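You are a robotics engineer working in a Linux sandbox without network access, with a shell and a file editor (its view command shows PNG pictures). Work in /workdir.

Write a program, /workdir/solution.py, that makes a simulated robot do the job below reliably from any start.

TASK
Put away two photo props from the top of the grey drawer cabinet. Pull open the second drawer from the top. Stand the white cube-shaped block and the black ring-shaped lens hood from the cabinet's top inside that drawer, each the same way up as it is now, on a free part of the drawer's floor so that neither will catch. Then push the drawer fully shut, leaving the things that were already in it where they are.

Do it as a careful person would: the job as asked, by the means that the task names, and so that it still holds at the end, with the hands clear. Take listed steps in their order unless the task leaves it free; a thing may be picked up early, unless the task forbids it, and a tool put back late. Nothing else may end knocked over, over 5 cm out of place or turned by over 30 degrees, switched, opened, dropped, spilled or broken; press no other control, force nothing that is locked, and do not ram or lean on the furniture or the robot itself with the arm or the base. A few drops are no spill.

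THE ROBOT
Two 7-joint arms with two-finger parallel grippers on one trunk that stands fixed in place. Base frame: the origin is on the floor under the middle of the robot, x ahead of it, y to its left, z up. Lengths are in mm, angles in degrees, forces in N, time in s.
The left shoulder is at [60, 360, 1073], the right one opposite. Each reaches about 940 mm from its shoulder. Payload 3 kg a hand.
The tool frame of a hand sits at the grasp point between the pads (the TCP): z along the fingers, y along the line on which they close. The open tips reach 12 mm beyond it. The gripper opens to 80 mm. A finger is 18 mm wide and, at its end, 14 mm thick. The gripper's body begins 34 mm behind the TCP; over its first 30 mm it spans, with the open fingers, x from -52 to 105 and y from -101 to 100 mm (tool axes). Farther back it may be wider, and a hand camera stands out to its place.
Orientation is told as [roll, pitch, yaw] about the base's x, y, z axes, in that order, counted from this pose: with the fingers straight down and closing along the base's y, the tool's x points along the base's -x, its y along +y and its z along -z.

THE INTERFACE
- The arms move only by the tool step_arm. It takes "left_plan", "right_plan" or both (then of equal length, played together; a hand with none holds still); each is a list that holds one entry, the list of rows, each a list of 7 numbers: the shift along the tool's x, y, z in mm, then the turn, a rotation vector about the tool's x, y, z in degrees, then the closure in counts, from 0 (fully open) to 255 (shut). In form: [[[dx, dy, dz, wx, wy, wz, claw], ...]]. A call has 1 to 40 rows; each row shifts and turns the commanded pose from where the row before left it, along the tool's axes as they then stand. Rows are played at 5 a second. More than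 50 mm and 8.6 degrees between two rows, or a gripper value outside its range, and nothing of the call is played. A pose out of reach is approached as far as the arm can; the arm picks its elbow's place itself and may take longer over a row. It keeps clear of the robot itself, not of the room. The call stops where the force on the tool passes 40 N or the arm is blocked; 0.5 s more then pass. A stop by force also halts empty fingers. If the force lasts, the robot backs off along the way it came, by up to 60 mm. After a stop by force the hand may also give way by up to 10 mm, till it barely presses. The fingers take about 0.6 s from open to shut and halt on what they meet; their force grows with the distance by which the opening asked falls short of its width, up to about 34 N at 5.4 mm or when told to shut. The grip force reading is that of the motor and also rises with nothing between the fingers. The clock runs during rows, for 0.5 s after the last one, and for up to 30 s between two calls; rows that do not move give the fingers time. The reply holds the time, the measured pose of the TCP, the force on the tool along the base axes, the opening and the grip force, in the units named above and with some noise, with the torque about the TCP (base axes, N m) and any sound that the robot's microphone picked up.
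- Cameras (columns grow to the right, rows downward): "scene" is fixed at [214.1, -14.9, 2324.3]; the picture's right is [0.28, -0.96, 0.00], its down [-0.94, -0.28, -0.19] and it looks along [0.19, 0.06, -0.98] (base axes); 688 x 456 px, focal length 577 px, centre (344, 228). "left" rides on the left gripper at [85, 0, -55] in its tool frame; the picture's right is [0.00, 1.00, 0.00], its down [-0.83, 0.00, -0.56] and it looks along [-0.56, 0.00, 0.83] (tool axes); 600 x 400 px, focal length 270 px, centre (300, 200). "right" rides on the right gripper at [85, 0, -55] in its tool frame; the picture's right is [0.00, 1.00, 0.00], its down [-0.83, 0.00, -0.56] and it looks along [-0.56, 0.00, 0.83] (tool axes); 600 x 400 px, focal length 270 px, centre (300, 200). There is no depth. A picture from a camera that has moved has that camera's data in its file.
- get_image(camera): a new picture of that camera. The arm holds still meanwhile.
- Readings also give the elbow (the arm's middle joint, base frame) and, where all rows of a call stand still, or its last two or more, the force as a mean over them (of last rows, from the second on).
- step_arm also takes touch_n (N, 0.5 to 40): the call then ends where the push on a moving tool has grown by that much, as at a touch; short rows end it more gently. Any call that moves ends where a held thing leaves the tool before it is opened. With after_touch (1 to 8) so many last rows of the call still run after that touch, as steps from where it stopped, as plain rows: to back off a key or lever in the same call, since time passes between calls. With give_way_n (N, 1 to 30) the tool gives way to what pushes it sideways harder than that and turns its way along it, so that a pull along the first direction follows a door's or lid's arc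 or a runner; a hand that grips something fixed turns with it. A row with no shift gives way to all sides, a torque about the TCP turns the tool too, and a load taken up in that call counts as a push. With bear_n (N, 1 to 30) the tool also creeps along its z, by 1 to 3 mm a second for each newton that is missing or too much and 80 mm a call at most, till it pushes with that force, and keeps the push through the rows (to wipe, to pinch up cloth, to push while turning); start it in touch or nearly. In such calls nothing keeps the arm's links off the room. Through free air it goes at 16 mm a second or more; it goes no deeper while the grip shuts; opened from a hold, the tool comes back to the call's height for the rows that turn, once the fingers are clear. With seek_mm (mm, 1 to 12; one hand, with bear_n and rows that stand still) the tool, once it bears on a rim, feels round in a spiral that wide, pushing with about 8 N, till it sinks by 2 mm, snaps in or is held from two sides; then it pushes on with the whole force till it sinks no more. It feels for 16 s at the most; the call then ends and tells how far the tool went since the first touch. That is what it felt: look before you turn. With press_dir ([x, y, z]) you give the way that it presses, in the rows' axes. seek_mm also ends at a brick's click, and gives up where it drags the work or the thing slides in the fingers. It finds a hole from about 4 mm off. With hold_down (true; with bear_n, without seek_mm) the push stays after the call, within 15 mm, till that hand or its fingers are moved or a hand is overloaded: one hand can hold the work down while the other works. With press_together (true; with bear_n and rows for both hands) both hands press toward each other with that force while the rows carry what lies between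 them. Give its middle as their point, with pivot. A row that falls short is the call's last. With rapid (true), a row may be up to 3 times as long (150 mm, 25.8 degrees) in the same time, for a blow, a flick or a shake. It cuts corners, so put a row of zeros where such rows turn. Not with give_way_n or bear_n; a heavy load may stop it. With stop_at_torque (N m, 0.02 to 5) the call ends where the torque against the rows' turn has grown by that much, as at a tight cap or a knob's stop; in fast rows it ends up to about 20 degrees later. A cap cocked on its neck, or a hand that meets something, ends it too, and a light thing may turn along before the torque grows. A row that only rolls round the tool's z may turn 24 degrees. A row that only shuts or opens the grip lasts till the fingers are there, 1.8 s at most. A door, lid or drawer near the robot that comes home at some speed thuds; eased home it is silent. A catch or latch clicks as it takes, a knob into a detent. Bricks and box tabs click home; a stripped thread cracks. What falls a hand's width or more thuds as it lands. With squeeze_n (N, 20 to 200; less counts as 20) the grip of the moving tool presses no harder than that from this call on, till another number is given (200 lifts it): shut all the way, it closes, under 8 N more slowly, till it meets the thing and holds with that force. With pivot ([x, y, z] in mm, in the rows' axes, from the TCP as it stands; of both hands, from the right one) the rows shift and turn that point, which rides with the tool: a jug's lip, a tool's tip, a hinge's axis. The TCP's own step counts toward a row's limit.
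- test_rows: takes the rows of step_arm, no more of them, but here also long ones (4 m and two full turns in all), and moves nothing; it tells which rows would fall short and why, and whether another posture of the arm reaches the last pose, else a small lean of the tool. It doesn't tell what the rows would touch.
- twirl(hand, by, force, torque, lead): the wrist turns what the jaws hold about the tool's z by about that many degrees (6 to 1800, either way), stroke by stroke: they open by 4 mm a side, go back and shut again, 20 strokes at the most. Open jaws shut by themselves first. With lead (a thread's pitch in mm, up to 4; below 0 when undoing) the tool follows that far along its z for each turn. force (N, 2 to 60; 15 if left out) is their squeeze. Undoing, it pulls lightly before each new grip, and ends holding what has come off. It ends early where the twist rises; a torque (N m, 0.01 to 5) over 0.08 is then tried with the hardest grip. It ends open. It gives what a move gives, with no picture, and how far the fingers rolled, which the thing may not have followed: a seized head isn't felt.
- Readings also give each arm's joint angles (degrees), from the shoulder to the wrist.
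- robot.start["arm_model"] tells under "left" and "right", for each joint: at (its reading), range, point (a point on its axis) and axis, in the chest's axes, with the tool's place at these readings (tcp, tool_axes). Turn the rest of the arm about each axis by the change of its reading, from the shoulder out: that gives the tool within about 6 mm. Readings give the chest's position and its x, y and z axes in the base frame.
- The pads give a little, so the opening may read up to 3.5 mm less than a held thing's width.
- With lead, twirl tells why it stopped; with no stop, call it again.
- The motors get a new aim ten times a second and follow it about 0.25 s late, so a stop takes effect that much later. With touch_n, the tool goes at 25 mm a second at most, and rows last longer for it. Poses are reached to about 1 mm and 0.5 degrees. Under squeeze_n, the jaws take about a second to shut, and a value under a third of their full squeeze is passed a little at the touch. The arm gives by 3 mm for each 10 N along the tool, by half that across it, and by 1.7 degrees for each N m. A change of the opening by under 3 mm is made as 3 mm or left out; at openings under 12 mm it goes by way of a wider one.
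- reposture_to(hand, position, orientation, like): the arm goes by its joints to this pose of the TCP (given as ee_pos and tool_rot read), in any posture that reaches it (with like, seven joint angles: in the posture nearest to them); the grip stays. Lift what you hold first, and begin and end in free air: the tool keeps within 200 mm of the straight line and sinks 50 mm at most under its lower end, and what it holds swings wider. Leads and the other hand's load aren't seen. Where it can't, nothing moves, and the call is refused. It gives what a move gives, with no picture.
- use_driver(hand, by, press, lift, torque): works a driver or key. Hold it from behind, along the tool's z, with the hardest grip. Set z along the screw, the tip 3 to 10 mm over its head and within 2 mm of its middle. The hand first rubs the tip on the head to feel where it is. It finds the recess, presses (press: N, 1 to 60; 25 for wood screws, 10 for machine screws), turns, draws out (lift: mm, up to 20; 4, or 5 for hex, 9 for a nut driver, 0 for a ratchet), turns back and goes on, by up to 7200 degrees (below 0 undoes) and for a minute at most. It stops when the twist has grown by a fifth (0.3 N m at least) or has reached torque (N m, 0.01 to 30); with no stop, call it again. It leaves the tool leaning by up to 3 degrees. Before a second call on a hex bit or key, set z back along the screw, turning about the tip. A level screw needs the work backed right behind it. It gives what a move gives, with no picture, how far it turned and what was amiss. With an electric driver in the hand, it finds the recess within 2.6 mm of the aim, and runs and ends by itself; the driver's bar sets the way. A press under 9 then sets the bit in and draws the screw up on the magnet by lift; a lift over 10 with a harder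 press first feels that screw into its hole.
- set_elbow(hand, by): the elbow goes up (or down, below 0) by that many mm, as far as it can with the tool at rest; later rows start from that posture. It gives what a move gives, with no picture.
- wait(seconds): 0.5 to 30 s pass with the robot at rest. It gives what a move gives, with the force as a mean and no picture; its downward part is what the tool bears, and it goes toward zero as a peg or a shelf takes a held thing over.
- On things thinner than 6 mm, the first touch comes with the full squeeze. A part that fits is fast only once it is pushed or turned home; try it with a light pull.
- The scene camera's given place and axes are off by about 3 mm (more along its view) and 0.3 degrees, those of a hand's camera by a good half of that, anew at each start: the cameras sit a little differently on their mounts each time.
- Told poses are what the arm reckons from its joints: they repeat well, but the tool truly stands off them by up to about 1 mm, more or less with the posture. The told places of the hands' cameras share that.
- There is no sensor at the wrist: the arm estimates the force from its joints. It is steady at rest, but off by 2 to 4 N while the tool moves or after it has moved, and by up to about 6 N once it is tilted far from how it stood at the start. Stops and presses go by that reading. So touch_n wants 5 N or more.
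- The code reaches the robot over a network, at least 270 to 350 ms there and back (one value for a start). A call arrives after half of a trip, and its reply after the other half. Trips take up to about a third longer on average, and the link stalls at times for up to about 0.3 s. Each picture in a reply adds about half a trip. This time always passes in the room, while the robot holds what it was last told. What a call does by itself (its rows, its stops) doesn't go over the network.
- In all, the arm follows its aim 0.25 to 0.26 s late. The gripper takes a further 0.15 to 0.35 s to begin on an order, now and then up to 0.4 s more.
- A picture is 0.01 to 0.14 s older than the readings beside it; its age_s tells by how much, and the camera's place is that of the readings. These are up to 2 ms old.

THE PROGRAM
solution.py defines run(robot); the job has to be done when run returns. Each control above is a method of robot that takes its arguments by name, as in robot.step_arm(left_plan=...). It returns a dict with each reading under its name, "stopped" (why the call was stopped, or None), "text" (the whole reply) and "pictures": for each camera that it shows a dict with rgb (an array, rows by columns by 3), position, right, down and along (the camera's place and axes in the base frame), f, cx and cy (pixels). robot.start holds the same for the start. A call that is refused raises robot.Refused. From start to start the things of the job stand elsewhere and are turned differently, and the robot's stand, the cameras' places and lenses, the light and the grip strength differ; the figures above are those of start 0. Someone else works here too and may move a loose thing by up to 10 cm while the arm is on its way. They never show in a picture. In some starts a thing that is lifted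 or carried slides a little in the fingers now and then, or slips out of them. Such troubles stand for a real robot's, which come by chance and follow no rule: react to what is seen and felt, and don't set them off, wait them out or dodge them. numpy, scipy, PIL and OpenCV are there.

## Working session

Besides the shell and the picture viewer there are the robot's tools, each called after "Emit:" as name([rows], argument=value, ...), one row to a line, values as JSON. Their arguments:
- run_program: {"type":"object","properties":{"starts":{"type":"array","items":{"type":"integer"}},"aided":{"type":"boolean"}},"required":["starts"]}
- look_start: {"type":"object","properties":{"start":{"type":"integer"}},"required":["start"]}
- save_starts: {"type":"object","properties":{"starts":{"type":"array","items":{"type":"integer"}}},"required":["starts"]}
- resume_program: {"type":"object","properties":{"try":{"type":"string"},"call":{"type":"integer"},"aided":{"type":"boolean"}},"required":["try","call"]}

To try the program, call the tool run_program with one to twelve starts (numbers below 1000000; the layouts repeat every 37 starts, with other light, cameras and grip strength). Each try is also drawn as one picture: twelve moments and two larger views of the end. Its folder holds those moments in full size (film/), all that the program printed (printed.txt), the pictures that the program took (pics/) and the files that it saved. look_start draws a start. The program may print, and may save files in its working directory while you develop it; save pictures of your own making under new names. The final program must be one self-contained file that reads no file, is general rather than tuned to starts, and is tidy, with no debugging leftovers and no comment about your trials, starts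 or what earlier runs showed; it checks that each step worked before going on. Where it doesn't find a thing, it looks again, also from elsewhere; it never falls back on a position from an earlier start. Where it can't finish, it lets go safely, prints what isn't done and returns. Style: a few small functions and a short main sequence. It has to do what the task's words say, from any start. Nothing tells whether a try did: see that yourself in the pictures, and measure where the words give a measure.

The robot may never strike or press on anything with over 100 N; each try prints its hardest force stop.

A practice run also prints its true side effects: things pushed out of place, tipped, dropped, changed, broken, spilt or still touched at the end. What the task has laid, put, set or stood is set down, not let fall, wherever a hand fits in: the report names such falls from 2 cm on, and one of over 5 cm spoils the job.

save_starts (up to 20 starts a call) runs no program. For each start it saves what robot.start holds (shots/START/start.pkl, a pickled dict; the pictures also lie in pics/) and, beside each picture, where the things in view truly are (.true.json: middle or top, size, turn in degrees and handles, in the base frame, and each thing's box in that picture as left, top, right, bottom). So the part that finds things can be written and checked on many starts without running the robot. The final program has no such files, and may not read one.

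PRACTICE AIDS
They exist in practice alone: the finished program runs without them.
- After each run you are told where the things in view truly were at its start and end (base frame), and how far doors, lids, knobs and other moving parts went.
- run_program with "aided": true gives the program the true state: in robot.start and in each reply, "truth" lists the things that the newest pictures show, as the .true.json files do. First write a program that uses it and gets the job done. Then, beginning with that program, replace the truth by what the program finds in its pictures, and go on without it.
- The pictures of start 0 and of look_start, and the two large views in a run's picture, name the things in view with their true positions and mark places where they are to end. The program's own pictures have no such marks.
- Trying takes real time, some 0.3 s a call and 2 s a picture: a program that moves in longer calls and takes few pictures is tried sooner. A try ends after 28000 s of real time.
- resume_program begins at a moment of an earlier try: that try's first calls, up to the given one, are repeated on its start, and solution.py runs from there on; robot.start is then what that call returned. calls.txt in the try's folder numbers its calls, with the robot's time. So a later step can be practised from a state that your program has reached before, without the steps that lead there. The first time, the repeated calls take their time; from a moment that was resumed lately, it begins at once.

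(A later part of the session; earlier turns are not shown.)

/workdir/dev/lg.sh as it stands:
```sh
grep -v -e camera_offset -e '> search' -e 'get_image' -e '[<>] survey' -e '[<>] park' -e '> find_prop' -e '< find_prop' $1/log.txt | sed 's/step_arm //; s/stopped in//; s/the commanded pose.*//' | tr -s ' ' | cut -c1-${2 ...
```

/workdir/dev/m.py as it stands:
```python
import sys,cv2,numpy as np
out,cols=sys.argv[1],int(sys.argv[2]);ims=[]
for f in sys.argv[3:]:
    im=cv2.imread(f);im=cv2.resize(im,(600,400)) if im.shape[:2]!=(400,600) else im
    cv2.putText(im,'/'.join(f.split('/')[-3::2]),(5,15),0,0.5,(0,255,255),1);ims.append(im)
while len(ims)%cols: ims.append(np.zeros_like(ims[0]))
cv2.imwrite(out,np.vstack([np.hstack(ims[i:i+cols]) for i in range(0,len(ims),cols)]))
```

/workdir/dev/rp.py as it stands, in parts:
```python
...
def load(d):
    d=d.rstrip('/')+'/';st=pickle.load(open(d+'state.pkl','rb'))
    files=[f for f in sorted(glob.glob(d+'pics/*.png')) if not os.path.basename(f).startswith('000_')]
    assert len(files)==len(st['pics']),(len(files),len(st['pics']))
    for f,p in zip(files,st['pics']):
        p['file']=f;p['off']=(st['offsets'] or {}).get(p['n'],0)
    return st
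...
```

```bash
cd /workdir; sh dev/lg.sh runs/012_start20 200 | sed -n 30,140p
```

```text
 #13 l 3 t 29.9 [-113.1 0.5 626. ] F [3.3, -1.2, 0.6] gap 16.8 0.0 q [ 67 63 -25 105 -68 28 71] 
 #14 l 2 t 31.5 [-111.2 0.4 627.6] F [3.2, 1.9, 2.8] gap 11.7 44.0 q [ 67 63 -25 105 -68 28 71] 
 < roll_on_handle None cpu 0.0
 #15 test_rows l 
 > run_drawer left 350
 #16 l 18 {'give_way_n': 8, 'touch_n': 20} t 42.4 [-351.9 0.3 627.4] F [7.0, 3.4, 1.3] gap 11.7 43.8 q [ 78 64 -10 93 -51 51 67] 
 TRUE handle [-350.1 4.9 625. ] frame yaw 45.00
 < run_drawer None cpu 0.0
 > leave_handle left
 #17 l 2 t 44.1 [-355. 0.7 627. ] F [2.9, 0.7, 0.4] gap 32.7 0.1 q [ 78 64 -10 93 -51 51 67] 
 #18 l 2 t 45.3 [-379.1 6.6 650.9] F [1.1, -0.2, -0.6] gap 32.7 0.1 q [ 80 61 -8 95 -50 53 66] 
 #19 l 6 t 47.5 [-389.2 6.9 781.6] F [0.9, 0.2, -0.6] gap 32.7 0.1 q [ 80 43 -7 105 -48 60 61] 
 #20 l 2 t 49.3 [-389.5 7. 781.4] F [0.9, 0.4, -0.9] gap 80.0 0.0 q [ 80 43 -7 105 -48 60 61] 
 < leave_handle None cpu 0.0
 < open_drawer None cpu 0.0
 > stow_props left right
 #21 l 16 t 53.3 [ -55.4 269.4 1219. ] F [0.3, -0.4, -2.1] gap 80.0 0.1 q [ 52 -45 -24 133 -16 89 80] 
 #22 reposture_to l 0 t 54.5 [ -56.1 270.2 1220.2] F [-0.2, 1.4, 0.7] gap 80.0 0.1 q [ 49 -44 -21 133 -15 89 78] 
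 #23 l 8 t 56.9 [-132.4 140.8 944. ] F [0.5, 0.9, 1.3] gap 80.0 0.1 q [ 64 -7 -34 146 16 45 64] 
 #25 l 6 t 59.7 [-133.5 -60.3 944.1] F [0.3, 0.0, 0.4] gap 80.0 0.0 q [ 62 28 -31 104 34 60 59] 
 #27 l 10 t 63.1 [ -6.4 30.2 1281.7] F [0.8, 0.5, 1.1] gap 80.0 0.0 q [ 64 2 -38 86 -8 88 72] 
 #29 l 5 t 65.5 [ -6.5 210.1 1280.9] F [1.2, -0.9, -1.3] gap 80.0 0.1 q [ 65 -35 -31 116 -27 93 82] 
 #31 l 3 t 67.5 [ -57.3 270.5 1220.6] F [0.5, 2.0, 0.8] gap 80.0 0.1 q [ 63 -49 -29 132 -22 92 87] 
 #32 reposture_to l 0 t 68.9 [ -56.8 270.6 1220.1] F [0.3, 0.8, 0.7] gap 80.0 0.1 q [ 48 -44 -20 133 -14 89 78] 
 < search (0.72,[ 64.7 -20.5 870. 13.8]) cpu 2.0
 < search (0.75,[293.6 4.4 870. 0. ]) cpu 0.1
 > plan_move left right white block [ 64.7 -20.5 870. 13.8] lens hood
 < plan_move Plan(m=122.3 left tilt=20 place=[ 64.7 -20.5 870. 283.8] spot=[-44.6 82. 593. 20. ]) cpu 1.7
 > pick_up Plan(m=122.3 left tilt=20 place=[ 64.7 -20.5 870. 283.8] spot=[-44.6 82. 593. 20. ]) white block
 #33 l 10 t 75.6 [ 62.6 -14.2 990.2] F [1.1, -0.7, 1.6] gap 80.0 0.0 q [ 58 18 -40 118 30 31 -33] 
 > look_again left white block [ 64.7 -20.5 870. 283.8]
 < search (0.66,[ 63.5 -17.7 870. 12.7]) cpu 0.1
 < look_again [ 63.5 -17.7 870. 282.7] cpu 0.1
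 #35 l 1 t 77.2 [ 62.4 -10. 979.3] F [1.1, 0.7, 1.8] gap 80.0 0.0 q [ 57 18 -38 120 32 29 -36] 
 #36 l 12 {'touch_n': 7} t 80.5 [ 61.9 -10.6 923.4] F [1.6, 1.1, 0.2] gap 80.0 0.1 q [ 54 25 -34 120 41 24 -43] 
 #38 l 2 t 82.9 [ 61.4 -10.1 923.9] F [2.3, -0.6, 0.2] gap 70.1 44.3 q [ 54 25 -34 119 40 25 -42] 
 #39 l 4 t 84.6 [ 61.4 -9.7 957.8] F [0.5, -0.7, 2.3] gap 34.5 0.1 q [ 56 21 -37 120 35 28 -38] row 4 (left hand): the held thing left the tool; 
 TRUE square displ [ 55.7 -14.9 905. ] yaw 14.0 tilt 0
 ! pick_up Trouble(' row 4 (left hand): the held thing left the tool; 
 > let_go left white block
 #40 l 2 t 86.4 [ 61.4 -9.7 957.8] F [0.8, -0.8, 0.7] gap 79.8 0.0 q [ 56 21 -37 120 35 28 -38] 
 #41 l 4 {'touch_n': 10} t 88.7 [ 61.5 -9.6 991.7] F [0.9, 1.0, -0.5] gap 79.8 0.2 q [ 58 17 -40 119 29 31 -34] 
 < let_go None cpu 0.0
 #42 l 10 t 91.5 [ -57.2 268.8 1219.5] F [0.1, 0.2, -0.6] gap 79.8 0.1 q [ 48 -44 -21 133 -14 89 78] 
 #43 reposture_to l 0 t 92.6 [ -56.2 270.2 1219.7] F [-0.3, 0.4, -0.1] gap 79.8 0.0 q [ 48 -44 -21 133 -14 89 78] 
 #44 l 8 t 95.0 [-131.4 139.1 944.3] F [0.6, -0.7, 0.0] gap 79.8 0.1 q [ 63 -6 -33 145 15 45 64] 
 #46 l 5 t 97.4 [-133.4 -59.7 945.2] F [0.2, -0.1, 0.8] gap 79.8 0.0 q [ 60 27 -30 104 33 60 60] 
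 #48 l 10 t 100.8 [ -6.4 33.1 1281.7] F [0.0, -0.6, -0.3] gap 79.8 0.1 q [ 63 1 -36 87 -9 88 72] 
 #50 l 5 t 103.9 [ -6.4 208.7 1280.9] F [0.4, 0.0, 1.7] gap 79.8 0.0 q [ 64 -34 -30 116 -27 93 81] 
 #52 l 3 t 105.9 [ -58. 270.1 1219. ] F [-0.1, 1.7, 0.3] gap 79.8 0.1 q [ 62 -49 -29 133 -21 92 86] 
 #53 reposture_to l 0 t 108.1 [ -56.4 270. 1220.1] F [0.8, 0.9, 1.6] gap 79.8 0.0 q [ 49 -44 -21 133 -14 89 79] 
 < search (0.73,[ 57.9 -18.9 870. 13.2]) cpu 1.9
 < search (0.24,[-153.6 161.4 593. -3.2]) cpu 0.5
 < search (0.75,[294.6 4.3 870. 0. ]) cpu 0.1
 < search (0.12,[-105.3 -213.9 593. 0. ]) cpu 0.0
 > plan_move left right white block [ 57.9 -18.9 870. 13.2] lens hood
 < plan_move Plan(m=109.0 left tilt=20 place=[ 57.9 -18.9 870. 283.2] spot=[-44.6 72. 593. 20. ]) cpu 1.7
 > pick_up Plan(m=109.0 left tilt=20 place=[ 57.9 -18.9 870. 283.2] spot=[-44.6 72. 593. 20. ]) white block
 #54 l 10 t 115.2 [ 55.5 -11.3 989.3] F [0.7, -0.3, 0.2] gap 79.8 0.0 q [ 61 18 -42 119 30 31 -34] 
 > look_again left white block [ 57.9 -18.9 870. 283.2]
 < search (0.69,[ 57.1 -15.8 870. 13. ]) cpu 0.1
 < look_again [ 57.1 -15.8 870. 283. ] cpu 0.1
 #56 l 1 t 116.8 [ 55.7 -8.6 978.8] F [2.3, 0.5, 0.0] gap 79.8 0.2 q [ 62 19 -42 120 33 30 -36] 
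 #57 l 11 {'touch_n': 7} t 119.8 [ 55.5 -9.1 924.1] F [1.8, 0.2, 0.8] gap 79.8 0.1 q [ 56 24 -35 120 42 24 -43] 
 #59 l 2 t 122.5 [ 55.5 -9.2 924.2] F [-0.3, 0.6, 1.3] gap 69.8 43.4 q [ 56 24 -35 120 42 24 -43] 
 #60 l 4 t 124.2 [ 55.5 -9.6 959.6] F [3.9, -0.8, 0.5] gap 71.0 0.0 q [ 59 20 -39 121 36 27 -38] 
 TRUE square displ [ 55.7 -6.5 906. ] yaw 12.0 tilt 1
 TRUE square displ [ 56.4 -4.3 905. ] yaw 11.0 tilt 0
 < pick_up pose[-6.8 0. 54.2] cpu 0.2
 > set_down left white block pose[-6.8 0. 54.2] [-44.6 72. 593. 20. ]
 #62 l 27 t 125.7 [ 52.6 -7.9 958.6] F [2.3, 0.8, 2.1] gap 0.0 31.1 q [ 60 20 -40 121 35 26 -35] row 1 (left hand): the held thing left the tool; 
 ! set_down Trouble(' row 1 (left hand): the held thing left the tool; 
 > let_go left white block
 #63 l 2 t 127.6 [ 52.6 -8.1 958.4] F [2.4, 1.1, 2.0] gap 79.8 0.0 q [ 60 20 -40 121 35 26 -35] 
 #64 l 4 {'touch_n': 10} t 129.8 [ 52.1 -7.9 992.7] F [2.2, 0.6, 0.3] gap 79.8 0.1 q [ 63 16 -43 121 29 29 -30] 
 < let_go None cpu 0.0
 #65 l 10 t 132.6 [ -56.1 269.7 1219.6] F [1.5, 0.8, 0.5] gap 79.8 0.1 q [ 51 -45 -23 133 -16 89 80] 
 #66 reposture_to l 0 t 133.8 [ -56.8 269.7 1220.2] F [0.7, 0.8, -0.1] gap 79.8 0.0 q [ 49 -44 -21 133 -15 89 78] 
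 #67 l 8 t 136.2 [-132.4 140.6 945.1] F [-0.3, 1.1, 0.4] gap 79.8 0.1 q [ 62 -7 -32 145 16 46 64] 
 #69 l 6 t 138.7 [-133.6 -59.7 944. ] F [0.6, 1.2, 0.3] gap 79.8 0.1 q [ 60 27 -30 104 33 60 59] 
 #71 l 10 t 142.1 [ -7.6 32.1 1282.2] F [2.2, 0.9, -1.4] gap 79.8 0.1 q [ 63 2 -36 87 -9 88 72] 
 #73 l 5 t 144.4 [ -7.6 209.7 1279.7] F [1.8, -2.1, -0.5] gap 79.8 0.0 q [ 64 -35 -30 116 -27 92 82] 
 #75 l 3 t 146.4 [ -56.8 269.5 1220.6] F [0.2, 1.3, 1.1] gap 79.8 0.0 q [ 62 -48 -29 132 -21 92 86] 
 #76 reposture_to l 0 t 147.8 [ -57.2 269.7 1220.3] F [1.0, 0.1, -0.1] gap 79.8 0.0 q [ 48 -44 -21 133 -14 89 78] 
 < search (0.73,[ 58.2 -8. 870. 8.9]) cpu 1.9
 < search (0.25,[-155.6 -116.6 593. 67.6]) cpu 0.5
 < search (0.74,[293.6 4.3 870. 0. ]) cpu 0.1
 < search (0.14,[-258.6 -211.9 593. 0. ]) cpu 0.0
 > plan_move left right white block [ 58.2 -8. 870. 8.9] lens hood
 < plan_move Plan(m=121.7 left tilt=20 place=[ 58.2 -8. 870. 278.9] spot=[-44.6 72. 593. 20. ]) cpu 1.7
 > pick_up Plan(m=121.7 left tilt=20 place=[ 58.2 -8. 870. 278.9] spot=[-44.6 72. 593. 20. ]) white block
 #77 l 11 t 155.1 [ 57.4 -0.4 990.9] F [0.9, 0.2, 1.1] gap 79.8 0.1 q [ 64 17 -46 121 35 32 -42] 
 > look_again left white block [ 58.2 -8. 870. 278.9]
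 < search (0.70,[ 58. -5.4 870. 10.8]) cpu 0.1
 < look_again [ 58. -5.4 870. 280.8] cpu 0.1
 #79 l 1 t 156.7 [ 57. 1.6 978.8] F [3.0, -0.3, 1.0] gap 79.8 0.0 q [ 64 18 -46 122 35 30 -40] 
 #80 l 11 {'touch_n': 7} t 159.7 [ 56.9 1.3 924.1] F [1.1, -0.8, 1.0] gap 79.8 0.0 q [ 58 24 -38 122 44 25 -48] 
 #82 l 2 t 161.8 [ 56.7 1.3 924.1] F [1.4, -0.6, 0.5] gap 69.8 44.7 q [ 58 24 -38 122 44 25 -48] 
 TRUE square displ [ 57.1 -5. 905. ] yaw 11.0 tilt 0
 #83 l 4 t 163.5 [ 56.5 2. 958.2] F [1.5, 2.0, -3.1] gap 69.8 43.5 q [ 62 20 -43 122 39 28 -43] 
 TRUE square displ [ 57.1 -3.6 939. ] yaw 11.0 tilt 0
 < pick_up pose[-6.8 0. 54.1] cpu 0.2
 > set_down left white block pose[-6.8 0. 54.1] [-44.6 72. 593. 20. ]
 #85 l 27 t 166.3 [-10.9 35.8 957.8] F [-0.5, 0.1, 0.3] gap 19.8 0.1 q [102 29 -75 132 29 29 25] row 7 (left hand): the held thing left the tool; 
 TRUE square displ [-205.9 197.2 650. ] yaw 78.0 tilt 157
 ! set_down Trouble(' row 7 (left hand): the held thing left the tool; 
 > let_go left white block
 #86 l 2 t 168.1 [-10.5 36. 957.7] F [0.3, 0.2, -0.3] gap 79.6 0.1 q [102 29 -75 132 29 29 25] 
 TRUE handle [-351.6 4.9 625. ] frame yaw 45.00
 TRUE square displ [-211.6 207.1 634. ] yaw 77.0 tilt 180
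 #87 l 4 {'touch_n': 10} t 170.3 [-10.5 36. 991.6] F [1.5, -0.4, -0.7] gap 79.6 0.0 q [108 28 -82 131 26 33 26] 
```

View /workdir/runs/012_start20/film.png

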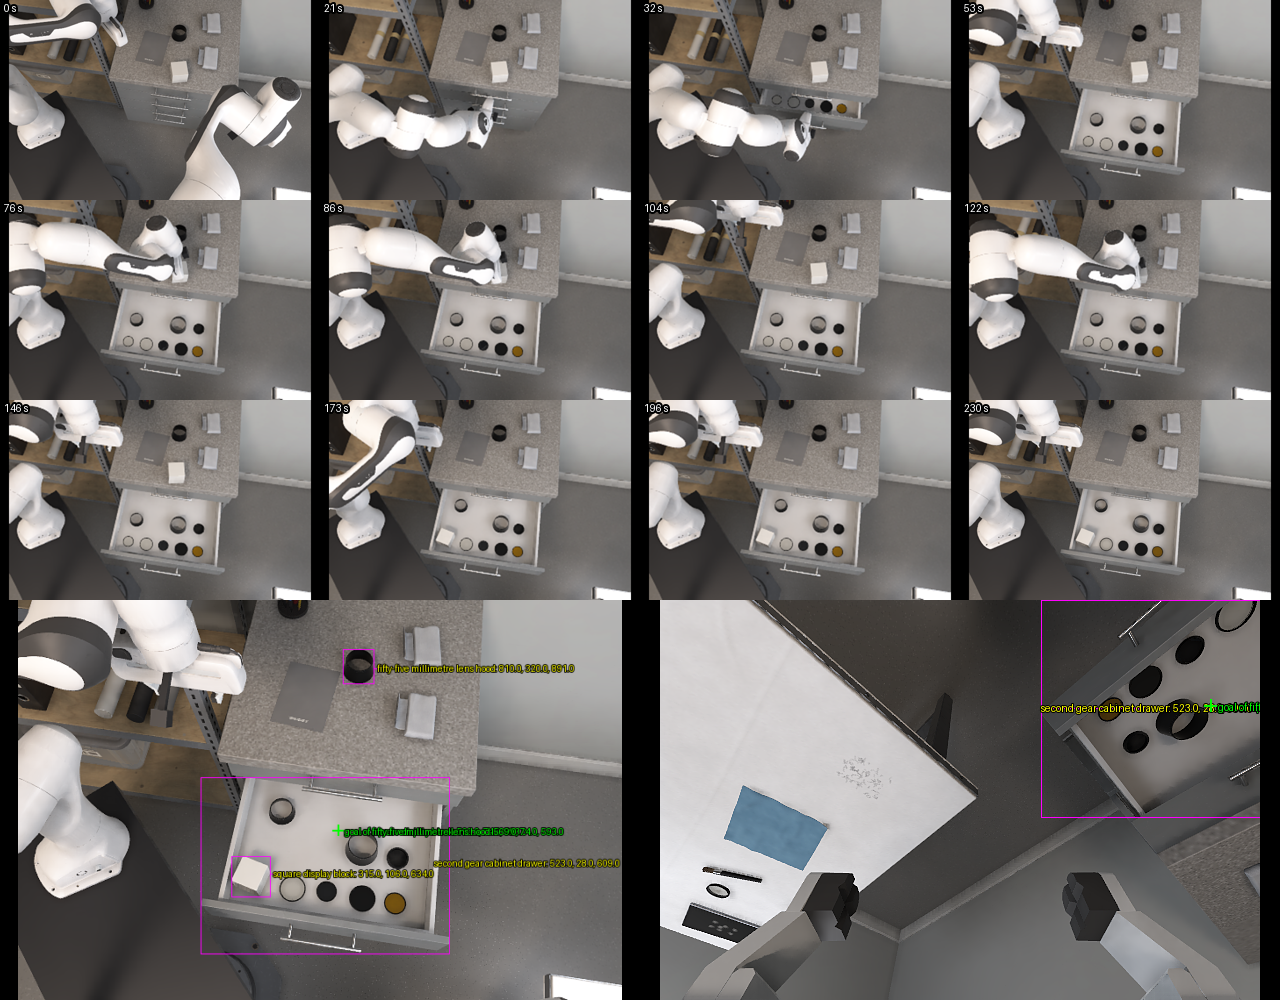

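```bash
cd /workdir; sh dev/lg.sh runs/011_start20 200 | grep -A22 '> pick_up' | head -40; echo; sh dev/lg.sh runs/012_start20 200 | sed -n 141,175p; cat runs/012_start20/calls.txt | sed -n 36,42p | cut -c1-400; ls runs/012_start20 runs/012_start20/pics
```

```text
 > pick_up Plan(m=120.9 left tilt=20 place=[ 64.7 -20.7 870. 285.6] spot=[-45.3 72. 593. 20. ]) white block
 #34 l 10 t 75.5 [ 64.1 -12.8 990. ] F [0.6, 0.2, 1.4] gap 80.0 0.0 q [ 58 18 -39 119 28 30 -29] 
 > look_again left white block [ 64.7 -20.7 870. 285.6]
 < search (0.66,[ 63. -19. 870. 17.7]) cpu 0.0
 < look_again [ 63. -19. 870. 287.7] cpu 0.1
 #36 l 1 t 77.1 [ 61.1 -11.6 978.4] F [0.6, 2.2, -0.1] gap 80.0 0.0 q [ 58 19 -39 120 29 28 -28] 
 #37 l 11 {'touch_n': 7} t 80.1 [ 61.4 -11.5 924.9] F [1.2, -0.1, 1.2] gap 80.0 0.0 q [ 54 24 -34 120 38 23 -35] 
 #39 l 2 t 82.5 [ 61.3 -11.4 924.9] F [1.2, -0.5, 0.9] gap 70.7 44.4 q [ 54 24 -34 120 38 23 -35] 
 TRUE square displ [ 62.1 -17.5 905. ] yaw 14.9 tilt 0
 #40 l 4 t 84.2 [ 60.7 -11.1 958.8] F [1.9, 0.0, -1.7] gap 70.7 43.8 q [ 57 21 -37 120 32 26 -30] 
 TRUE square displ [ 62.1 -17.5 939. ] yaw 14.9 tilt 0
 < pick_up pose[-7.8 0. 54.9] cpu 0.1
 > set_down left white block pose[-7.8 0. 54.9] [-45.3 72. 593. 20. ]
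 #42 l 25 t 90.5 [-51.5 68.4 681.4] F [1.5, -0.2, -2.1] gap 69.8 40.9 q [ 82 62 -42 120 48 25 73] 
 TRUE square displ [-43.8 71.8 662. ] yaw 18.9 tilt 0
 TRUE square displ [-43.1 72.5 662. ] yaw 19.9 tilt 0
 #44 l 15 {'touch_n': 7} t 94.5 [-50. 69.3 647.3] F [0.8, 0.6, -2.3] gap 69.8 40.3 q [ 79 66 -39 116 50 23 74] row 13 (left hand): the force on the tool changed by as much as was asked; 
 TRUE square displ [-42.4 73.2 628. ] yaw 19.9 tilt 0
 #45 l 2 t 96.0 [-50.8 69.2 647.4] F [0.7, 1.1, -0.6] gap 79.9 0.2 q [ 79 66 -39 116 50 23 74] 
 TRUE square displ [-42.4 73.2 628. ] yaw 18.9 tilt 0
 #46 l 8 t 98.4 [-76.7 69.3 721.8] F [0.6, 0.9, 0.6] gap 79.9 0.0 q [ 88 56 -46 124 44 29 77] 
 < set_down None cpu 0.0
 #47 l 14 t 102.4 [ -59.2 270.6 1219.8] F [0.3, 0.1, 0.0] gap 79.9 0.0 q [ 136 58 -143 132 31 98 28] 

 < let_go None cpu 0.0
 #88 l 9 t 173.1 [ -57.9 270.2 1220.2] F [0.8, 0.8, -0.1] gap 79.6 0.1 q [ 136 57 -143 132 31 98 28] 
 #89 reposture_to l 0 t 177.9 [ -57. 269.7 1220.1] F [-0.1, -0.9, 1.4] gap 79.6 0.0 q [ 48 -44 -20 133 -14 89 78] 
 #90 l 8 t 180.4 [-132.6 142.6 943.2] F [1.3, 0.0, 1.7] gap 79.6 0.0 q [ 62 -7 -32 146 16 46 64] 
 #92 l 6 t 182.9 [-131.6 -60.8 946.3] F [1.0, -0.6, 0.4] gap 79.6 0.2 q [ 60 27 -30 103 33 60 60] 
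 #94 l 10 t 186.3 [ -7.1 32.4 1280.2] F [1.9, -0.6, -0.6] gap 79.6 0.1 q [ 63 1 -36 88 -9 88 72] 
 #96 l 5 t 188.6 [ -7. 209.1 1281.7] F [1.6, -0.8, 0.3] gap 79.6 0.0 q [ 64 -34 -30 116 -27 93 81] 
 #98 l 3 t 190.6 [ -56.1 270.4 1220. ] F [0.8, 0.1, 0.1] gap 79.6 0.1 q [ 62 -48 -29 132 -21 92 86] 
 #99 reposture_to l 0 t 192.0 [ -57. 269.9 1220.4] F [1.7, 0.4, 0.4] gap 79.6 0.0 q [ 48 -44 -20 133 -14 89 78] 
 < search (0.38,[470.7 202.1 870. 8.4]) cpu 1.9
 < search (0.34,[ -9.2 164.4 593. 2.1]) cpu 0.5
 < search (0.75,[294. 4.4 870. 0. ]) cpu 0.1
 < search (0.45,[ -6.3 164.7 593. 0. ]) cpu 0.0
 #100 l 1 t 195.7 [ -57. 270. 1220.5] F [1.5, 0.3, 0.4] gap 79.6 0.1 q [ 48 -44 -20 133 -14 89 78] 
 #101 reposture_to l 0 t 196.7 [ -57. 270. 1220.5] F [1.6, 0.3, 0.4] gap 79.6 0.1 q [ 48 -44 -20 133 -14 89 78] 
 #102 l 8 t 199.1 [-133.1 211.5 944.1] F [1.8, 0.8, 0.1] gap 79.6 0.0 q [ 61 -20 -35 158 4 44 70] 
 #104 l 6 t 201.7 [-132.4 8.6 945.1] F [1.5, -0.2, 1.7] gap 79.6 0.0 q [ 68 17 -36 119 31 55 58] 
 #106 l 10 t 205.0 [ -6.7 103.4 1280.1] F [1.0, 0.4, -0.2] gap 79.6 0.0 q [ 67 -14 -36 101 -18 88 77] 
 #108 l 5 t 207.5 [ -6.3 279.8 1281.4] F [0.9, 0.8, 0.3] gap 79.6 0.0 q [ 60 -46 -27 124 -30 97 81] 
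 #110 l 2 t 209.3 [ -56.8 269.2 1220. ] F [0.6, 0.9, 1.2] gap 79.6 0.0 q [ 62 -48 -29 132 -21 92 86] 
 #111 reposture_to l 0 t 210.7 [ -56.8 270.5 1220. ] F [0.5, 0.2, -0.5] gap 79.6 0.0 q [ 48 -44 -21 133 -14 89 78] 
 < search (0.35,[473.2 201.6 870. 0.5]) cpu 2.0
 < search (0.33,[-12.4 176. 593. 7.6]) cpu 0.5
 < search (0.74,[294.7 3.3 870. 0. ]) cpu 0.1
 < search (0.44,[ -6.2 163.9 593. 0. ]) cpu 0.0
 #112 l 1 t 214.4 [ -56.8 269.4 1220.1] F [0.9, 1.0, -1.6] gap 79.6 0.0 q [ 48 -44 -21 133 -14 89 78] 
 #113 reposture_to l 0 t 215.4 [ -56.8 269.4 1220.1] F [0.8, 0.9, -1.4] gap 79.6 0.2 q [ 48 -44 -21 133 -14 89 78] 
 #114 l 9 t 218.1 [-132.1 72. 944.3] F [1.1, 1.5, 1.6] gap 79.6 0.0 q [ 61 5 -29 132 23 49 61] 
 #116 l 6 t 220.6 [-132.1 -130.7 945.3] F [-0.3, -0.3, -0.7] gap 79.6 0.0 q [ 54 39 -24 84 33 67 64] 
 #118 l 10 t 224.0 [ -5.7 -38.3 1279.8] F [0.5, 0.5, -0.3] gap 79.6 0.1 q [ 58 19 -38 67 3 93 67] 
 #120 l 5 t 226.3 [ -7.4 140.8 1280.4] F [2.4, -0.1, 1.1] gap 79.6 0.1 q [ 66 -22 -34 107 -22 89 79] 
 #122 l 4 t 228.4 [ -56.8 269.8 1220.1] F [1.0, 1.1, 1.2] gap 79.6 0.2 q [ 60 -48 -28 133 -20 92 86] 
 #123 reposture_to l 0 t 229.6 [ -56.5 270. 1219.6] F [1.7, -0.4, 0.9] gap 79.6 0.0 q [ 56 -46 -26 133 -18 90 82] 
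 < search (0.44,[469.6 202.9 870. 14.9]) cpu 1.9
 < search (0.33,[ 13.1 168.6 593. 16.8]) cpu 0.5
36 80.5 s step_arm
37 80.8 s get_image
38 82.9 s step_arm
39 84.6 s step_arm
40 86.4 s step_arm
41 88.7 s step_arm
42 91.5 s step_arm
runs/012_start20:
calls.txt
film
film.png
log.txt
pics
printed.txt
solution.py
state.pkl

runs/012_start20/pics:
000_left.json
000_left.png
000_right.json
000_right.png
000_scene.json
000_scene.png
005_left.json
005_left.png
007_left.json
007_left.png
032_left.json
032_left.png
035_left.json
035_left.png
037_left.json
037_left.png
040_left.json
040_left.png
045_left.json
045_left.png
048_left.json
048_left.png
059_left.json
059_left.png
062_left.json
062_left.png
064_left.json
064_left.png
067_left.json
067_left.png
072_left.json
072_left.png
075_left.json
075_left.png
079_left.json
079_left.png
087_left.json
087_left.png
090_left.json
090_left.png
092_left.json
092_left.png
094_left.json
094_left.png
100_left.json
100_left.png
103_left.json
103_left.png
107_left.json
107_left.png
115_left.json
115_left.png
118_left.json
118_left.png
120_left.json
120_left.png
122_left.json
122_left.png
129_left.json
129_left.png
131_left.json
131_left.png
133_left.json
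133_left.png
136_left.json
136_left.png
142_left.json
142_left.png
145_left.json
145_left.png
147_left.json
147_left.png
149_left.json
149_left.png
```

```bash
cd /workdir; for s in 0 12 25; do echo == $s; sh dev/lg.sh runs/012_start$s 170 | grep -e 'plan_move' -e '!' -e 'TRUE' -e '< look_again' -e '< pick_up' -e 'touch_n' -e '< search' -e '< find_bars'| cut -c1-150; done
```

```text
== 0
 < search (0.43,[641.7 76.6 0. 45.2]) cpu 0.6
 TRUE handle [ -1. 0.1 625. ] frame yaw 45.18
 TRUE square displ [ 43.5 197.9 905. ] yaw 15.8 tilt 0
 TRUE fifty-five m [360.4 16.6 891. ] yaw 41.8 tilt 0
 < search (0.48,[-0.8 -1.5 0. -0.5]) cpu 0.1
 < find_bars [-0.8 -1.5 0. -0.5] cpu 0.1
 TRUE handle [ -0.2 1.6 625. ] frame yaw 44.70
 TRUE square displ [ 42.6 199.8 905. ] yaw 16.3 tilt 0
 TRUE fifty-five m [361.1 21.1 891. ] yaw 42.3 tilt 0
 #9 l 8 {'touch_n': 9} t 19.9 [ -1.5 0.1 626.2] F [2.2, 1.4, 3.6] gap 32.9 0.1 q [ 66 77 -33 89 -66 37 66] 
 #11 l 8 {'give_way_n': 8, 'touch_n': 20} t 26.8 [-108.1 -0.3 625.7] F [7.6, 2.9, 2.4] gap 11.8 34.4 q [ 72 74 -27 90 -60 46 65] 
 TRUE handle [-106.2 1. 625. ] frame yaw 44.70
 #19 l 19 {'give_way_n': 8, 'touch_n': 20} t 45.0 [-373.3 -1.9 629.1] F [5.2, 3.4, 2.3] gap 11.8 33.6 q [ 77 70 -8 80 -48 56 60] 
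 TRUE handle [-368.6 -1.1 625. ] frame yaw 44.70
 < search (0.82,[ 43.2 199.9 870. 16.1]) cpu 2.0
 < search (0.71,[363. 20.8 870. 0. ]) cpu 0.1
 > plan_move left right white block [ 43.2 199.9 870. 16.1] lens hood
 < plan_move Plan(m=124.9 left tilt=0 place=[ 43.2 199.9 870. 286.1] spot=[-71.6 52. 593. 0. ]) cpu 2.6
 < search (0.72,[ 42.9 199.6 870. 16. ]) cpu 0.1
 < look_again [ 42.9 199.6 870. 286. ] cpu 0.1
 #39 l 12 {'touch_n': 7} t 86.3 [ 42.6 200. 922.2] F [2.5, 1.2, 2.8] gap 80.0 0.0 q [ 81 8 -67 140 12 38 -25] 
 TRUE square displ [ 42.6 199.8 939. ] yaw 16.3 tilt 0
 TRUE square displ [ 42.6 199.8 940. ] yaw 16.3 tilt 0
 < pick_up pose[-0.2 0. 52.3] cpu 0.2
 TRUE square displ [-70.4 51.4 662. ] yaw 0.3 tilt 0
 #46 l 15 {'touch_n': 7} t 100.8 [-70.9 51.3 645. ] F [0.1, 0.6, -0.1] gap 69.9 34.4 q [ 64 61 -30 106 59 30 38] row 14 (left hand): the force on the 
 TRUE square displ [-70.4 51.4 628. ] yaw 0.3 tilt 0
 < search (0.34,[470.6 202.5 870. 11.5]) cpu 1.8
 < search (0.64,[-70.8 51.8 593. 89.3]) cpu 0.5
 < search (0.71,[362.2 20.8 870. 0. ]) cpu 0.1
 < search (0.13,[-266.9 -214.3 593. 0. ]) cpu 0.0
 > plan_move left right lens hood [362.2 20.8 870. 0. ] None
 < plan_move Plan(m=109.3 left tilt=10 place=[362.2 20.8 870. 315. ] spot=[-161.6 42. 593. 0. ]) cpu 1.5
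 < search (0.78,[359.8 22.2 870. 0. ]) cpu 0.0
 < look_again [359.8 22.2 870. 315. ] cpu 0.0
 #64 l 11 {'touch_n': 7} t 143.2 [359.8 21.8 900.9] F [1.9, 0.2, 2.4] gap 80.0 0.1 q [ 16 64 -29 52 29 61 -9] 
 TRUE fifty-five m [361.1 21.1 925. ] yaw 42.3 tilt 0
 < pick_up pose[ 0.2 0. 30.7] cpu 0.1
 TRUE fifty-five m [-160.2 41.7 642. ] yaw 89.3 tilt 1
 #71 l 15 {'touch_n': 7} t 159.6 [-161.3 41.9 630.4] F [2.9, 0.9, 0.6] gap 65.0 33.5 q [ 72 62 -25 108 41 20 64] row 12 (left hand): the force on the 
 TRUE fifty-five m [-160.2 41.7 614. ] yaw 89.3 tilt 0
 < search (0.36,[478.4 204. 870. 10.4]) cpu 1.9
 < search (0.65,[-70.9 52.5 593. -1.1]) cpu 0.6
 < search (0.37,[467.8 203.7 870. 0. ]) cpu 0.1
 < search (0.68,[-160.6 41.8 593. 0. ]) cpu 0.0
 < search (0.74,[-371.4 -0.3 0. 0.3]) cpu 0.0
 < find_bars [-371.4 -0.3 0. 0.3] cpu 0.1
 #90 l 7 {'touch_n': 9} t 203.0 [-372.2 0.4 626.4] F [2.5, 0.7, 3.6] gap 33.2 0.1 q [ 74 70 -4 80 -52 58 62] 
 #92 l 19 {'give_way_n': 8, 'touch_n': 20} t 216.1 [-113.9 1.8 627.1] F [-3.1, 0.1, 6.2] gap 11.8 34.0 q [ 60 65 -18 96 -67 35 65] 
 TRUE handle [-111.2 0.3 625. ] frame yaw 44.70
 TRUE square displ [186.9 52.8 628. ] yaw 0.3 tilt 0
 TRUE fifty-five m [ 97.2 43.1 614. ] yaw 89.3 tilt 0
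 #96 l 8 {'give_way_n': 8, 'touch_n': 20} t 226.2 [-10. 2.4 625.2] F [2.9, 3.6, 3.3] gap 12.0 34.5 q [ 62 74 -26 88 -72 44 68] 
 TRUE handle [ -8.7 1.5 625. ] frame yaw 44.70
 TRUE square displ [289.5 54. 628. ] yaw 0.3 tilt 0
 TRUE fifty-five m [199.7 42.9 614. ] yaw 89.3 tilt 0
 #97 l 12 {'touch_n': 12} t 229.3 [ -1.2 2.6 625.3] F [-0.4, 2.3, 3.2] gap 12.0 34.2 q [ 61 75 -27 88 -72 43 68] row 12 (left hand): the force on the 
 TRUE handle [ -0.2 1.6 625. ] frame yaw 44.70
 TRUE square displ [298. 54. 628.] yaw 0.3 tilt 0
 TRUE fifty-five m [208.2 43. 614. ] yaw 89.3 tilt 0
 < search (0.58,[-1.4 1. 0. 0.2]) cpu 0.0
 < find_bars [-1.4 1. 0. 0.2] cpu 0.1
== 12
 < search (0.51,[674.9 112. 0. 44.8]) cpu 0.6
 TRUE handle [ 0.8 -2.2 625. ] frame yaw 44.82
 TRUE square displ [ 59.5 -12.6 905. ] yaw 50.2 tilt 0
 TRUE fifty-five m [451.7 45.9 891. ] yaw 10.2 tilt 0
 < search (0.52,[-0.4 -3. 0. 0. ]) cpu 0.1
 < find_bars [-0.4 -3. 0. 0. ] cpu 0.1
 TRUE handle [ 1.2 0.8 625. ] frame yaw 44.86
 TRUE square displ [ 59.9 -9.6 905. ] yaw 50.1 tilt 0
 TRUE fifty-five m [452.2 48.6 891. ] yaw 10.1 tilt 0
 #9 l 8 {'touch_n': 9} t 19.1 [ -2.2 0.1 625.8] F [1.3, -1.4, -1.6] gap 32.8 0.1 q [ 63 80 -37 87 -65 32 65] 
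 #11 l 8 {'give_way_n': 8, 'touch_n': 20} t 25.9 [-108.8 -0.2 625.7] F [4.9, 2.5, 2.1] gap 11.9 33.9 q [ 71 76 -31 90 -60 40 65] 
 TRUE handle [-105.6 1.3 625. ] frame yaw 44.86
 TRUE handle [-106.3 0.6 625. ] frame yaw 44.86
 #16 l 21 {'give_way_n': 8, 'touch_n': 20} t 43.9 [-403.2 -1.3 628. ] F [5.8, 0.9, 3.6] gap 11.9 33.7 q [ 78 69 -12 83 -46 52 60] 
 TRUE handle [-399.8 0.6 625. ] frame yaw 44.86
 < search (0.79,[ 59.3 -10.3 870. 50. ]) cpu 2.0
 < search (0.66,[452.8 48.5 870. 0. ]) cpu 0.1
 > plan_move left right white block [ 59.3 -10.3 870. 50. ] lens hood
 < plan_move Plan(m=152.7 left tilt=0 place=[ 59.3 -10.3 870. 230. ] spot=[-73.1 82. 593. 20. ]) cpu 8.1
 < search (0.65,[ 58.5 -9.9 870. 50.2]) cpu 0.1
 < look_again [ 58.5 -9.9 870. 230.2] cpu 0.1
 #36 l 12 {'touch_n': 7} t 89.8 [ 59.4 -9.3 923.5] F [-1.3, 1.1, 0.8] gap 79.9 0.1 q [ 46 41 -36 89 26 58 -81] 
 TRUE square displ [ 59.2 -8.9 905. ] yaw 50.1 tilt 0
 TRUE square displ [ 59.2 -8.9 939. ] yaw 50.1 tilt 0
 < pick_up pose[-1.2 0. 53.3] cpu 0.2
 TRUE square displ [-74.7 82. 663. ] yaw 19.1 tilt 0
 TRUE square displ [-74.7 82. 662. ] yaw 19.1 tilt 0
 #43 l 15 {'touch_n': 7} t 106.1 [-74. 81.4 646.2] F [-0.3, -0.4, -1.9] gap 69.8 34.1 q [ 64 62 -34 108 67 33 49] row 14 (left hand): the force on the
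 TRUE square displ [-74. 81.3 628. ] yaw 20.1 tilt 0
 < search (0.37,[467.2 199.7 870. 10.1]) cpu 1.8
 < search (0.60,[-76.1 81.3 593. 20.2]) cpu 0.6
 < search (0.66,[450.9 48.2 870. 0. ]) cpu 0.1
 < search (0.30,[-268.8 99.4 593. 0. ]) cpu 0.1
 > plan_move left right lens hood [450.9 48.2 870. 0. ] None
 < plan_move Plan(m=56.4 left tilt=-46 place=[450.9 48.2 870. 165. ] spot=[305. 105. 870. 195.]) cpu 0.6
 < search (0.68,[451.5 48.9 870. 0. ]) cpu 0.0
 < look_again [451.5 48.9 870. 165. ] cpu 0.0
 #61 l 11 {'touch_n': 7} t 148.5 [452. 49.3 903. ] F [0.1, -0.8, 0.1] gap 79.9 0.0 q [ 1 72 -14 45 -21 24 -133] 
 TRUE fifty-five m [452.2 50. 891. ] yaw 10.1 tilt 0
 TRUE fifty-five m [452.2 48.6 925. ] yaw 10.1 tilt 0
 < pick_up pose[-0.4 0. 33. ] cpu 0.1
 TRUE fifty-five m [306.4 106.2 926. ] yaw 41.1 tilt 0
 TRUE fifty-five m [305. 106.2 925. ] yaw 41.1 tilt 0
 #68 l 15 {'touch_n': 7} t 159.6 [305.2 105. 904.5] F [-0.1, -2.2, -0.1] gap 68.8 33.5 q [ 33 50 -40 91 -26 31 -89] row 14 (left hand): the force on t
 TRUE fifty-five m [305.7 105.5 893. ] yaw 41.1 tilt 1
 TRUE fifty-five m [305.7 105.5 893. ] yaw 41.1 tilt 2
 < search (0.38,[465.6 200.8 870. 11.2]) cpu 1.9
 < search (0.57,[-75.5 81.1 593. 20.7]) cpu 0.6
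 < search (0.70,[306.8 105.1 870. 0. ]) cpu 0.1
 < search (0.30,[-268.8 99.3 593. 0. ]) cpu 0.1
 > plan_move left right lens hood [306.8 105.1 870. 0. ] None
 < plan_move Plan(m=146.4 left tilt=0 place=[306.8 105.1 870. 285. ] spot=[-181.1 42. 593. -20. ]) cpu 3.8
 < search (0.74,[306. 105.7 870. 0. ]) cpu 0.0
 < look_again [306. 105.7 870. 285. ] cpu 0.0
 #86 l 11 {'touch_n': 7} t 201.8 [305.2 106.3 900.2] F [-0.3, 0.0, 0.6] gap 79.6 0.0 q [ 20 56 -37 67 32 67 -47] 
 TRUE fifty-five m [305.7 105.5 927. ] yaw 41.1 tilt 2
 < pick_up pose[-0.7 0. 29.7] cpu 0.1
 TRUE fifty-five m [-180. 41.4 650. ] yaw 6.1 tilt 2
 #93 l 15 {'touch_n': 7} t 218.2 [-180.8 41.4 622. ] F [-0.5, 1.0, 2.8] gap 69.8 33.8 q [ 66 63 -25 104 57 27 25] row 15 (left hand): the force on the
 TRUE fifty-five m [-180. 41.4 615. ] yaw 6.1 tilt 2
 TRUE fifty-five m [-180. 41.4 614. ] yaw 6.1 tilt 0
 < search (0.36,[467.3 201.2 870. 11.7]) cpu 2.1
 < search (0.62,[-76.1 81.6 593. 20. ]) cpu 0.6
 < search (0.36,[466.3 201.2 870. 0. ]) cpu 0.1
 < search (0.68,[-180.7 40.9 593. 0. ]) cpu 0.1
 < search (0.75,[-402.9 0.3 0. 0. ]) cpu 0.0
 < find_bars [-402.9 0.3 0. 0. ] cpu 0.1
 #112 l 8 {'touch_n': 9} t 259.8 [-404.4 -0.1 626.5] F [0.6, -2.9, -0.1] gap 32.8 0.0 q [ 81 70 -16 83 -42 51 58] 
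 TRUE square displ [-74.7 80.6 628. ] yaw 20.1 tilt 0
 #114 l 21 {'give_way_n': 8, 'touch_n': 20} t 274.2 [-114.6 0.8 627.4] F [-4.6, -2.0, 4.5] gap 11.9 33.9 q [ 66 70 -31 96 -56 24 59] 
 TRUE handle [-111.3 1.3 625. ] frame yaw 44.86
 TRUE square displ [214.5 82. 628. ] yaw 20.1 tilt 0
 TRUE fifty-five m [108.5 42.1 614. ] yaw 6.1 tilt 0
 #118 l 8 {'give_way_n': 8, 'touch_n': 20} t 284.1 [-11.5 1.2 625.1] F [1.6, -0.2, -1.6] gap 11.9 33.8 q [ 67 82 -39 88 -60 32 64] 
 TRUE handle [-10.2 0.8 625. ] frame yaw 44.86
 TRUE square displ [314.9 82.2 628. ] yaw 20.1 tilt 0
 TRUE fifty-five m [209.7 41.7 614. ] yaw 6.1 tilt 0
 #119 l 13 {'touch_n': 12} t 287.2 [ -0.5 1.3 625.1] F [0.0, -2.4, -1.9] gap 11.9 33.6 q [ 66 82 -40 87 -60 31 64] row 11 (left hand): the force on th
 TRUE handle [ 1.2 0.8 625. ] frame yaw 44.86
 TRUE square displ [326.2 82.3 628. ] yaw 20.1 tilt 0
 TRUE fifty-five m [220.3 42.4 614. ] yaw 6.1 tilt 0
 < search (0.61,[-0.4 0.7 0. 0.2]) cpu 0.0
 < find_bars [-0.4 0.7 0. 0.2] cpu 0.1
== 25
 < search (0.48,[607.3 181.5 0. 45.2]) cpu 0.6
 TRUE handle [ -0.6 1.2 625. ] frame yaw 45.18
 TRUE square displ [ 181.1 -252.5 905. ] yaw 63.8 tilt 0
 TRUE fifty-five m [425.9 19. 891. ] yaw 47.8 tilt 0
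 < search (0.56,[ 0.5 -1.5 0. -0.1]) cpu 0.1
 < find_bars [ 0.5 -1.5 0. -0.1] cpu 0.1
 TRUE handle [ -1.1 2.7 625. ] frame yaw 45.06
 TRUE square displ [ 181.1 -250.6 905. ] yaw 63.9 tilt 0
 TRUE fifty-five m [425.3 21.4 891. ] yaw 47.9 tilt 0
 #9 l 7 {'touch_n': 9} t 20.3 [ -2.4 -0.4 626. ] F [1.5, 0.4, -0.1] gap 33.2 0.0 q [ 68 74 -37 105 -81 30 85] 
 #11 l 8 {'give_way_n': 8, 'touch_n': 20} t 27.3 [-110.8 -0.7 626. ] F [6.9, 1.5, 0.7] gap 11.7 39.1 q [ 74 69 -29 108 -71 41 78] 
 TRUE handle [-108.6 2.8 625. ] frame yaw 45.06
 #16 l 18 {'give_way_n': 8, 'touch_n': 20} t 43.0 [-351.7 -0.4 627. ] F [9.8, -0.2, 0.7] gap 11.7 39.1 q [ 78 59 -12 106 -55 46 72] 
 TRUE handle [-349. 3.1 625. ] frame yaw 45.06
 < search (0.63,[ 183.3 -255.5 870. 64.8]) cpu 2.0
 < search (0.68,[428. 19.8 870. 0. ]) cpu 0.1
 > plan_move left right white block [ 183.3 -255.5 870. 64.8] lens hood
 < plan_move Plan(m=69.6 left tilt=-46 place=[ 183.3 -255.5 870. 154.8] spot=[ 80. 5. 870. 184.8]) cpu 1.0
 < search (0.86,[ 180.4 -249.6 870. 64.1]) cpu 0.1
 < look_again [ 180.4 -249.6 870. 154.1] cpu 0.1
 #36 l 12 {'touch_n': 7} t 84.0 [ 165. -241.6 925.7] F [2.2, 0.6, -0.1] gap 79.9 0.0 q [ 26 58 -14 64 -38 28 -110] 
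 TRUE square displ [ 181.8 -249.9 905. ] yaw 63.9 tilt 0
 TRUE square displ [ 181.8 -249.9 938. ] yaw 63.9 tilt 0
 < pick_up pose[17.4 0. 55.8] cpu 0.2
 TRUE square displ [ 80.9 5.5 939. ] yaw 4.9 tilt 0
 TRUE square displ [ 81.6 6.2 939. ] yaw 4.9 tilt 0
 #43 l 15 {'touch_n': 7} t 96.7 [ 62.5 3.9 925.8] F [1.5, 1.2, -0.7] gap 69.9 39.4 q [ 52 22 -33 122 -58 38 -61] row 14 (left hand): the force on the 
 TRUE square displ [ 81.6 6.2 905. ] yaw 4.9 tilt 0
 < search (0.76,[ 83.2 3. 870. 5.2]) cpu 1.9
 < search (0.25,[-150.1 -122.1 593. 72.3]) cpu 0.5
 < search (0.69,[428.3 19.5 870. 0. ]) cpu 0.1
 < search (0.12,[ -88. -216.4 593. 0. ]) cpu 0.0
 > plan_move left right white block [ 83.2 3. 870. 5.2] lens hood
 < plan_move Plan(m=101.6 left tilt=-30 place=[ 83.2 3. 870. 275.2] spot=[ -63.3 82. 593. -140. ]) cpu 2.0
 < search (0.85,[ 80.9 4. 870. 5.3]) cpu 0.1
 < look_again [ 80.9 4. 870. 275.3] cpu 0.1
 #61 l 12 {'touch_n': 7} t 136.0 [ 82.8 -7.3 924. ] F [-0.3, 0.9, 1.0] gap 79.9 0.0 q [ 47 49 -44 80 16 89 -38] 
 TRUE square displ [ 80.9 5.5 905. ] yaw 4.9 tilt 0
 TRUE square displ [ 80.9 5.5 939. ] yaw 4.9 tilt 0
 < pick_up pose[11.5 0. 54.2] cpu 0.2
 TRUE square displ [-61.8 84.8 663. ] yaw 39.9 tilt 0
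 TRUE square displ [-61.8 84.8 662. ] yaw 39.9 tilt 0
 #68 l 15 {'touch_n': 7} t 150.2 [-71.7 75.5 646.7] F [1.1, 1.7, 3.0] gap 69.9 39.0 q [ 62 55 -29 122 -1 25 -54] row 14 (left hand): the force on the 
 TRUE square displ [-62.5 84.1 628. ] yaw 39.9 tilt 0
 TRUE square displ [-61.8 84.8 628. ] yaw 39.9 tilt 0
 < search (0.37,[468.1 201.1 870. 11.1]) cpu 1.9
 < search (0.69,[-61.6 83.3 593. 41. ]) cpu 0.5
 < search (0.69,[428.7 19.5 870. 0. ]) cpu 0.1
 < search (0.12,[-104.6 -216.1 593. 0. ]) cpu 0.0
 > plan_move left right lens hood [428.7 19.5 870. 0. ] None
 < plan_move Plan(m=83.8 left tilt=20 place=[428.7 19.5 870. 330. ] spot=[-141.3 42. 593. 0. ]) cpu 0.9
 < search (0.57,[424.9 20.5 870. 0. ]) cpu 0.0
 < look_again [424.9 20.5 870. 330. ] cpu 0.0
 #86 l 12 {'touch_n': 7} t 191.0 [425.5 20.8 900.4] F [1.3, 0.2, 0.5] gap 79.9 0.0 q [ 8 63 -30 57 32 46 -6] 
 TRUE fifty-five m [424.6 20.7 891. ] yaw 47.9 tilt 0
 TRUE fifty-five m [424.6 20.7 925. ] yaw 47.9 tilt 0
 < pick_up pose[ 0.4 0. 30.6] cpu 0.1
 TRUE fifty-five m [-140.3 43.2 646. ] yaw 77.9 tilt 0
 TRUE fifty-five m [-140.3 43.2 646. ] yaw 78.9 tilt 0
 #93 l 15 {'touch_n': 7} t 208.0 [-139.3 41.8 622.8] F [2.0, 1.5, 0.7] gap 68.7 37.9 q [ 73 61 -26 124 43 4 61] row 13 (left hand): the force on the t
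 TRUE fifty-five m [-139.6 42.5 614. ] yaw 77.9 tilt 0
 < search (0.36,[470.5 200.5 870. 10.2]) cpu 1.9
 < search (0.70,[-61.3 83.6 593. 38.8]) cpu 0.5
 < search (0.37,[467.6 202.6 870. 0. ]) cpu 0.1
 < search (0.65,[-138.7 41.2 593. 0. ]) cpu 0.0
 < search (0.75,[-350.8 1.2 0. 0. ]) cpu 0.0
 < find_bars [-350.8 1.2 0. 0. ] cpu 0.1
 #112 l 7 {'touch_n': 9} t 250.0 [-353.3 0.3 626.9] F [1.7, -0.5, -0.8] gap 33.2 0.0 q [ 90 61 -24 109 -46 37 69] 
 TRUE square displ [-62.5 84.1 628. ] yaw 39.9 tilt 0
 #114 l 18 {'give_way_n': 8, 'touch_n': 20} t 262.2 [-113.2 0.3 627.4] F [1.0, -1.0, 6.2] gap 11.7 38.9 q [ 81 70 -42 114 -63 10 75] 
 TRUE handle [-110. 2.8 625. ] frame yaw 45.06
 TRUE square displ [176.5 83.9 628. ] yaw 39.9 tilt 0
 TRUE fifty-five m [ 99.4 42.2 614. ] yaw 77.9 tilt 0
 #118 l 7 {'give_way_n': 8, 'touch_n': 20} t 272.2 [-12.8 1. 625.7] F [5.4, 1.2, -0.4] gap 11.7 39.0 q [ 80 83 -48 107 -64 18 80] 
 TRUE handle [-11. 2.7 625. ] frame yaw 45.06
 TRUE square displ [276.2 84.5 628. ] yaw 39.9 tilt 0
 TRUE fifty-five m [198.4 42.1 614. ] yaw 77.9 tilt 0
 #119 l 13 {'touch_n': 12} t 275.3 [ -2.6 1. 625.7] F [0.9, 0.1, 0.0] gap 11.7 38.7 q [ 80 84 -48 107 -65 18 80] row 12 (left hand): the force on the 
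 TRUE handle [ -1.1 2.7 625. ] frame yaw 45.06
 TRUE square displ [286.1 84.4 628. ] yaw 39.9 tilt 0
 TRUE fifty-five m [208.3 42.1 614. ] yaw 77.9 tilt 0
 < search (0.63,[-0.4 0. 0. -0.2]) cpu 0.0
 < find_bars [-0.4 0. 0. -0.2] cpu 0.1
```

```bash
cd /workdir; cat > dev/t16.py <<'E'
from rp import *
st=load(sys.argv[1])
for p in st['pics']: print(p['n'],os.path.basename(p['file']),p['by'][-4:])
E
python dev/t16.py runs/012_start20 | grep -e pick_up -e set_down; cd runs/012_start20/pics; python ../../../dev/m.py /workdir/dev/o.png 3 048_left.png 075_left.png 079_left.png 103_left.png 107_left.png 045_left.png
```

```text
34 045_left.png ['pick_up', 'g', 'look_again', 'look']
37 048_left.png ['stow_props', 'g', 'pick_up', 'look']
55 072_left.png ['pick_up', 'g', 'look_again', 'look']
58 075_left.png ['stow_props', 'g', 'pick_up', 'look']
61 079_left.png ['stow_props', 'g', 'pick_up', 'look']
78 100_left.png ['pick_up', 'g', 'look_again', 'look']
81 103_left.png ['stow_props', 'g', 'pick_up', 'look']
84 107_left.png ['stow_props', 'g', 'pick_up', 'look']
```

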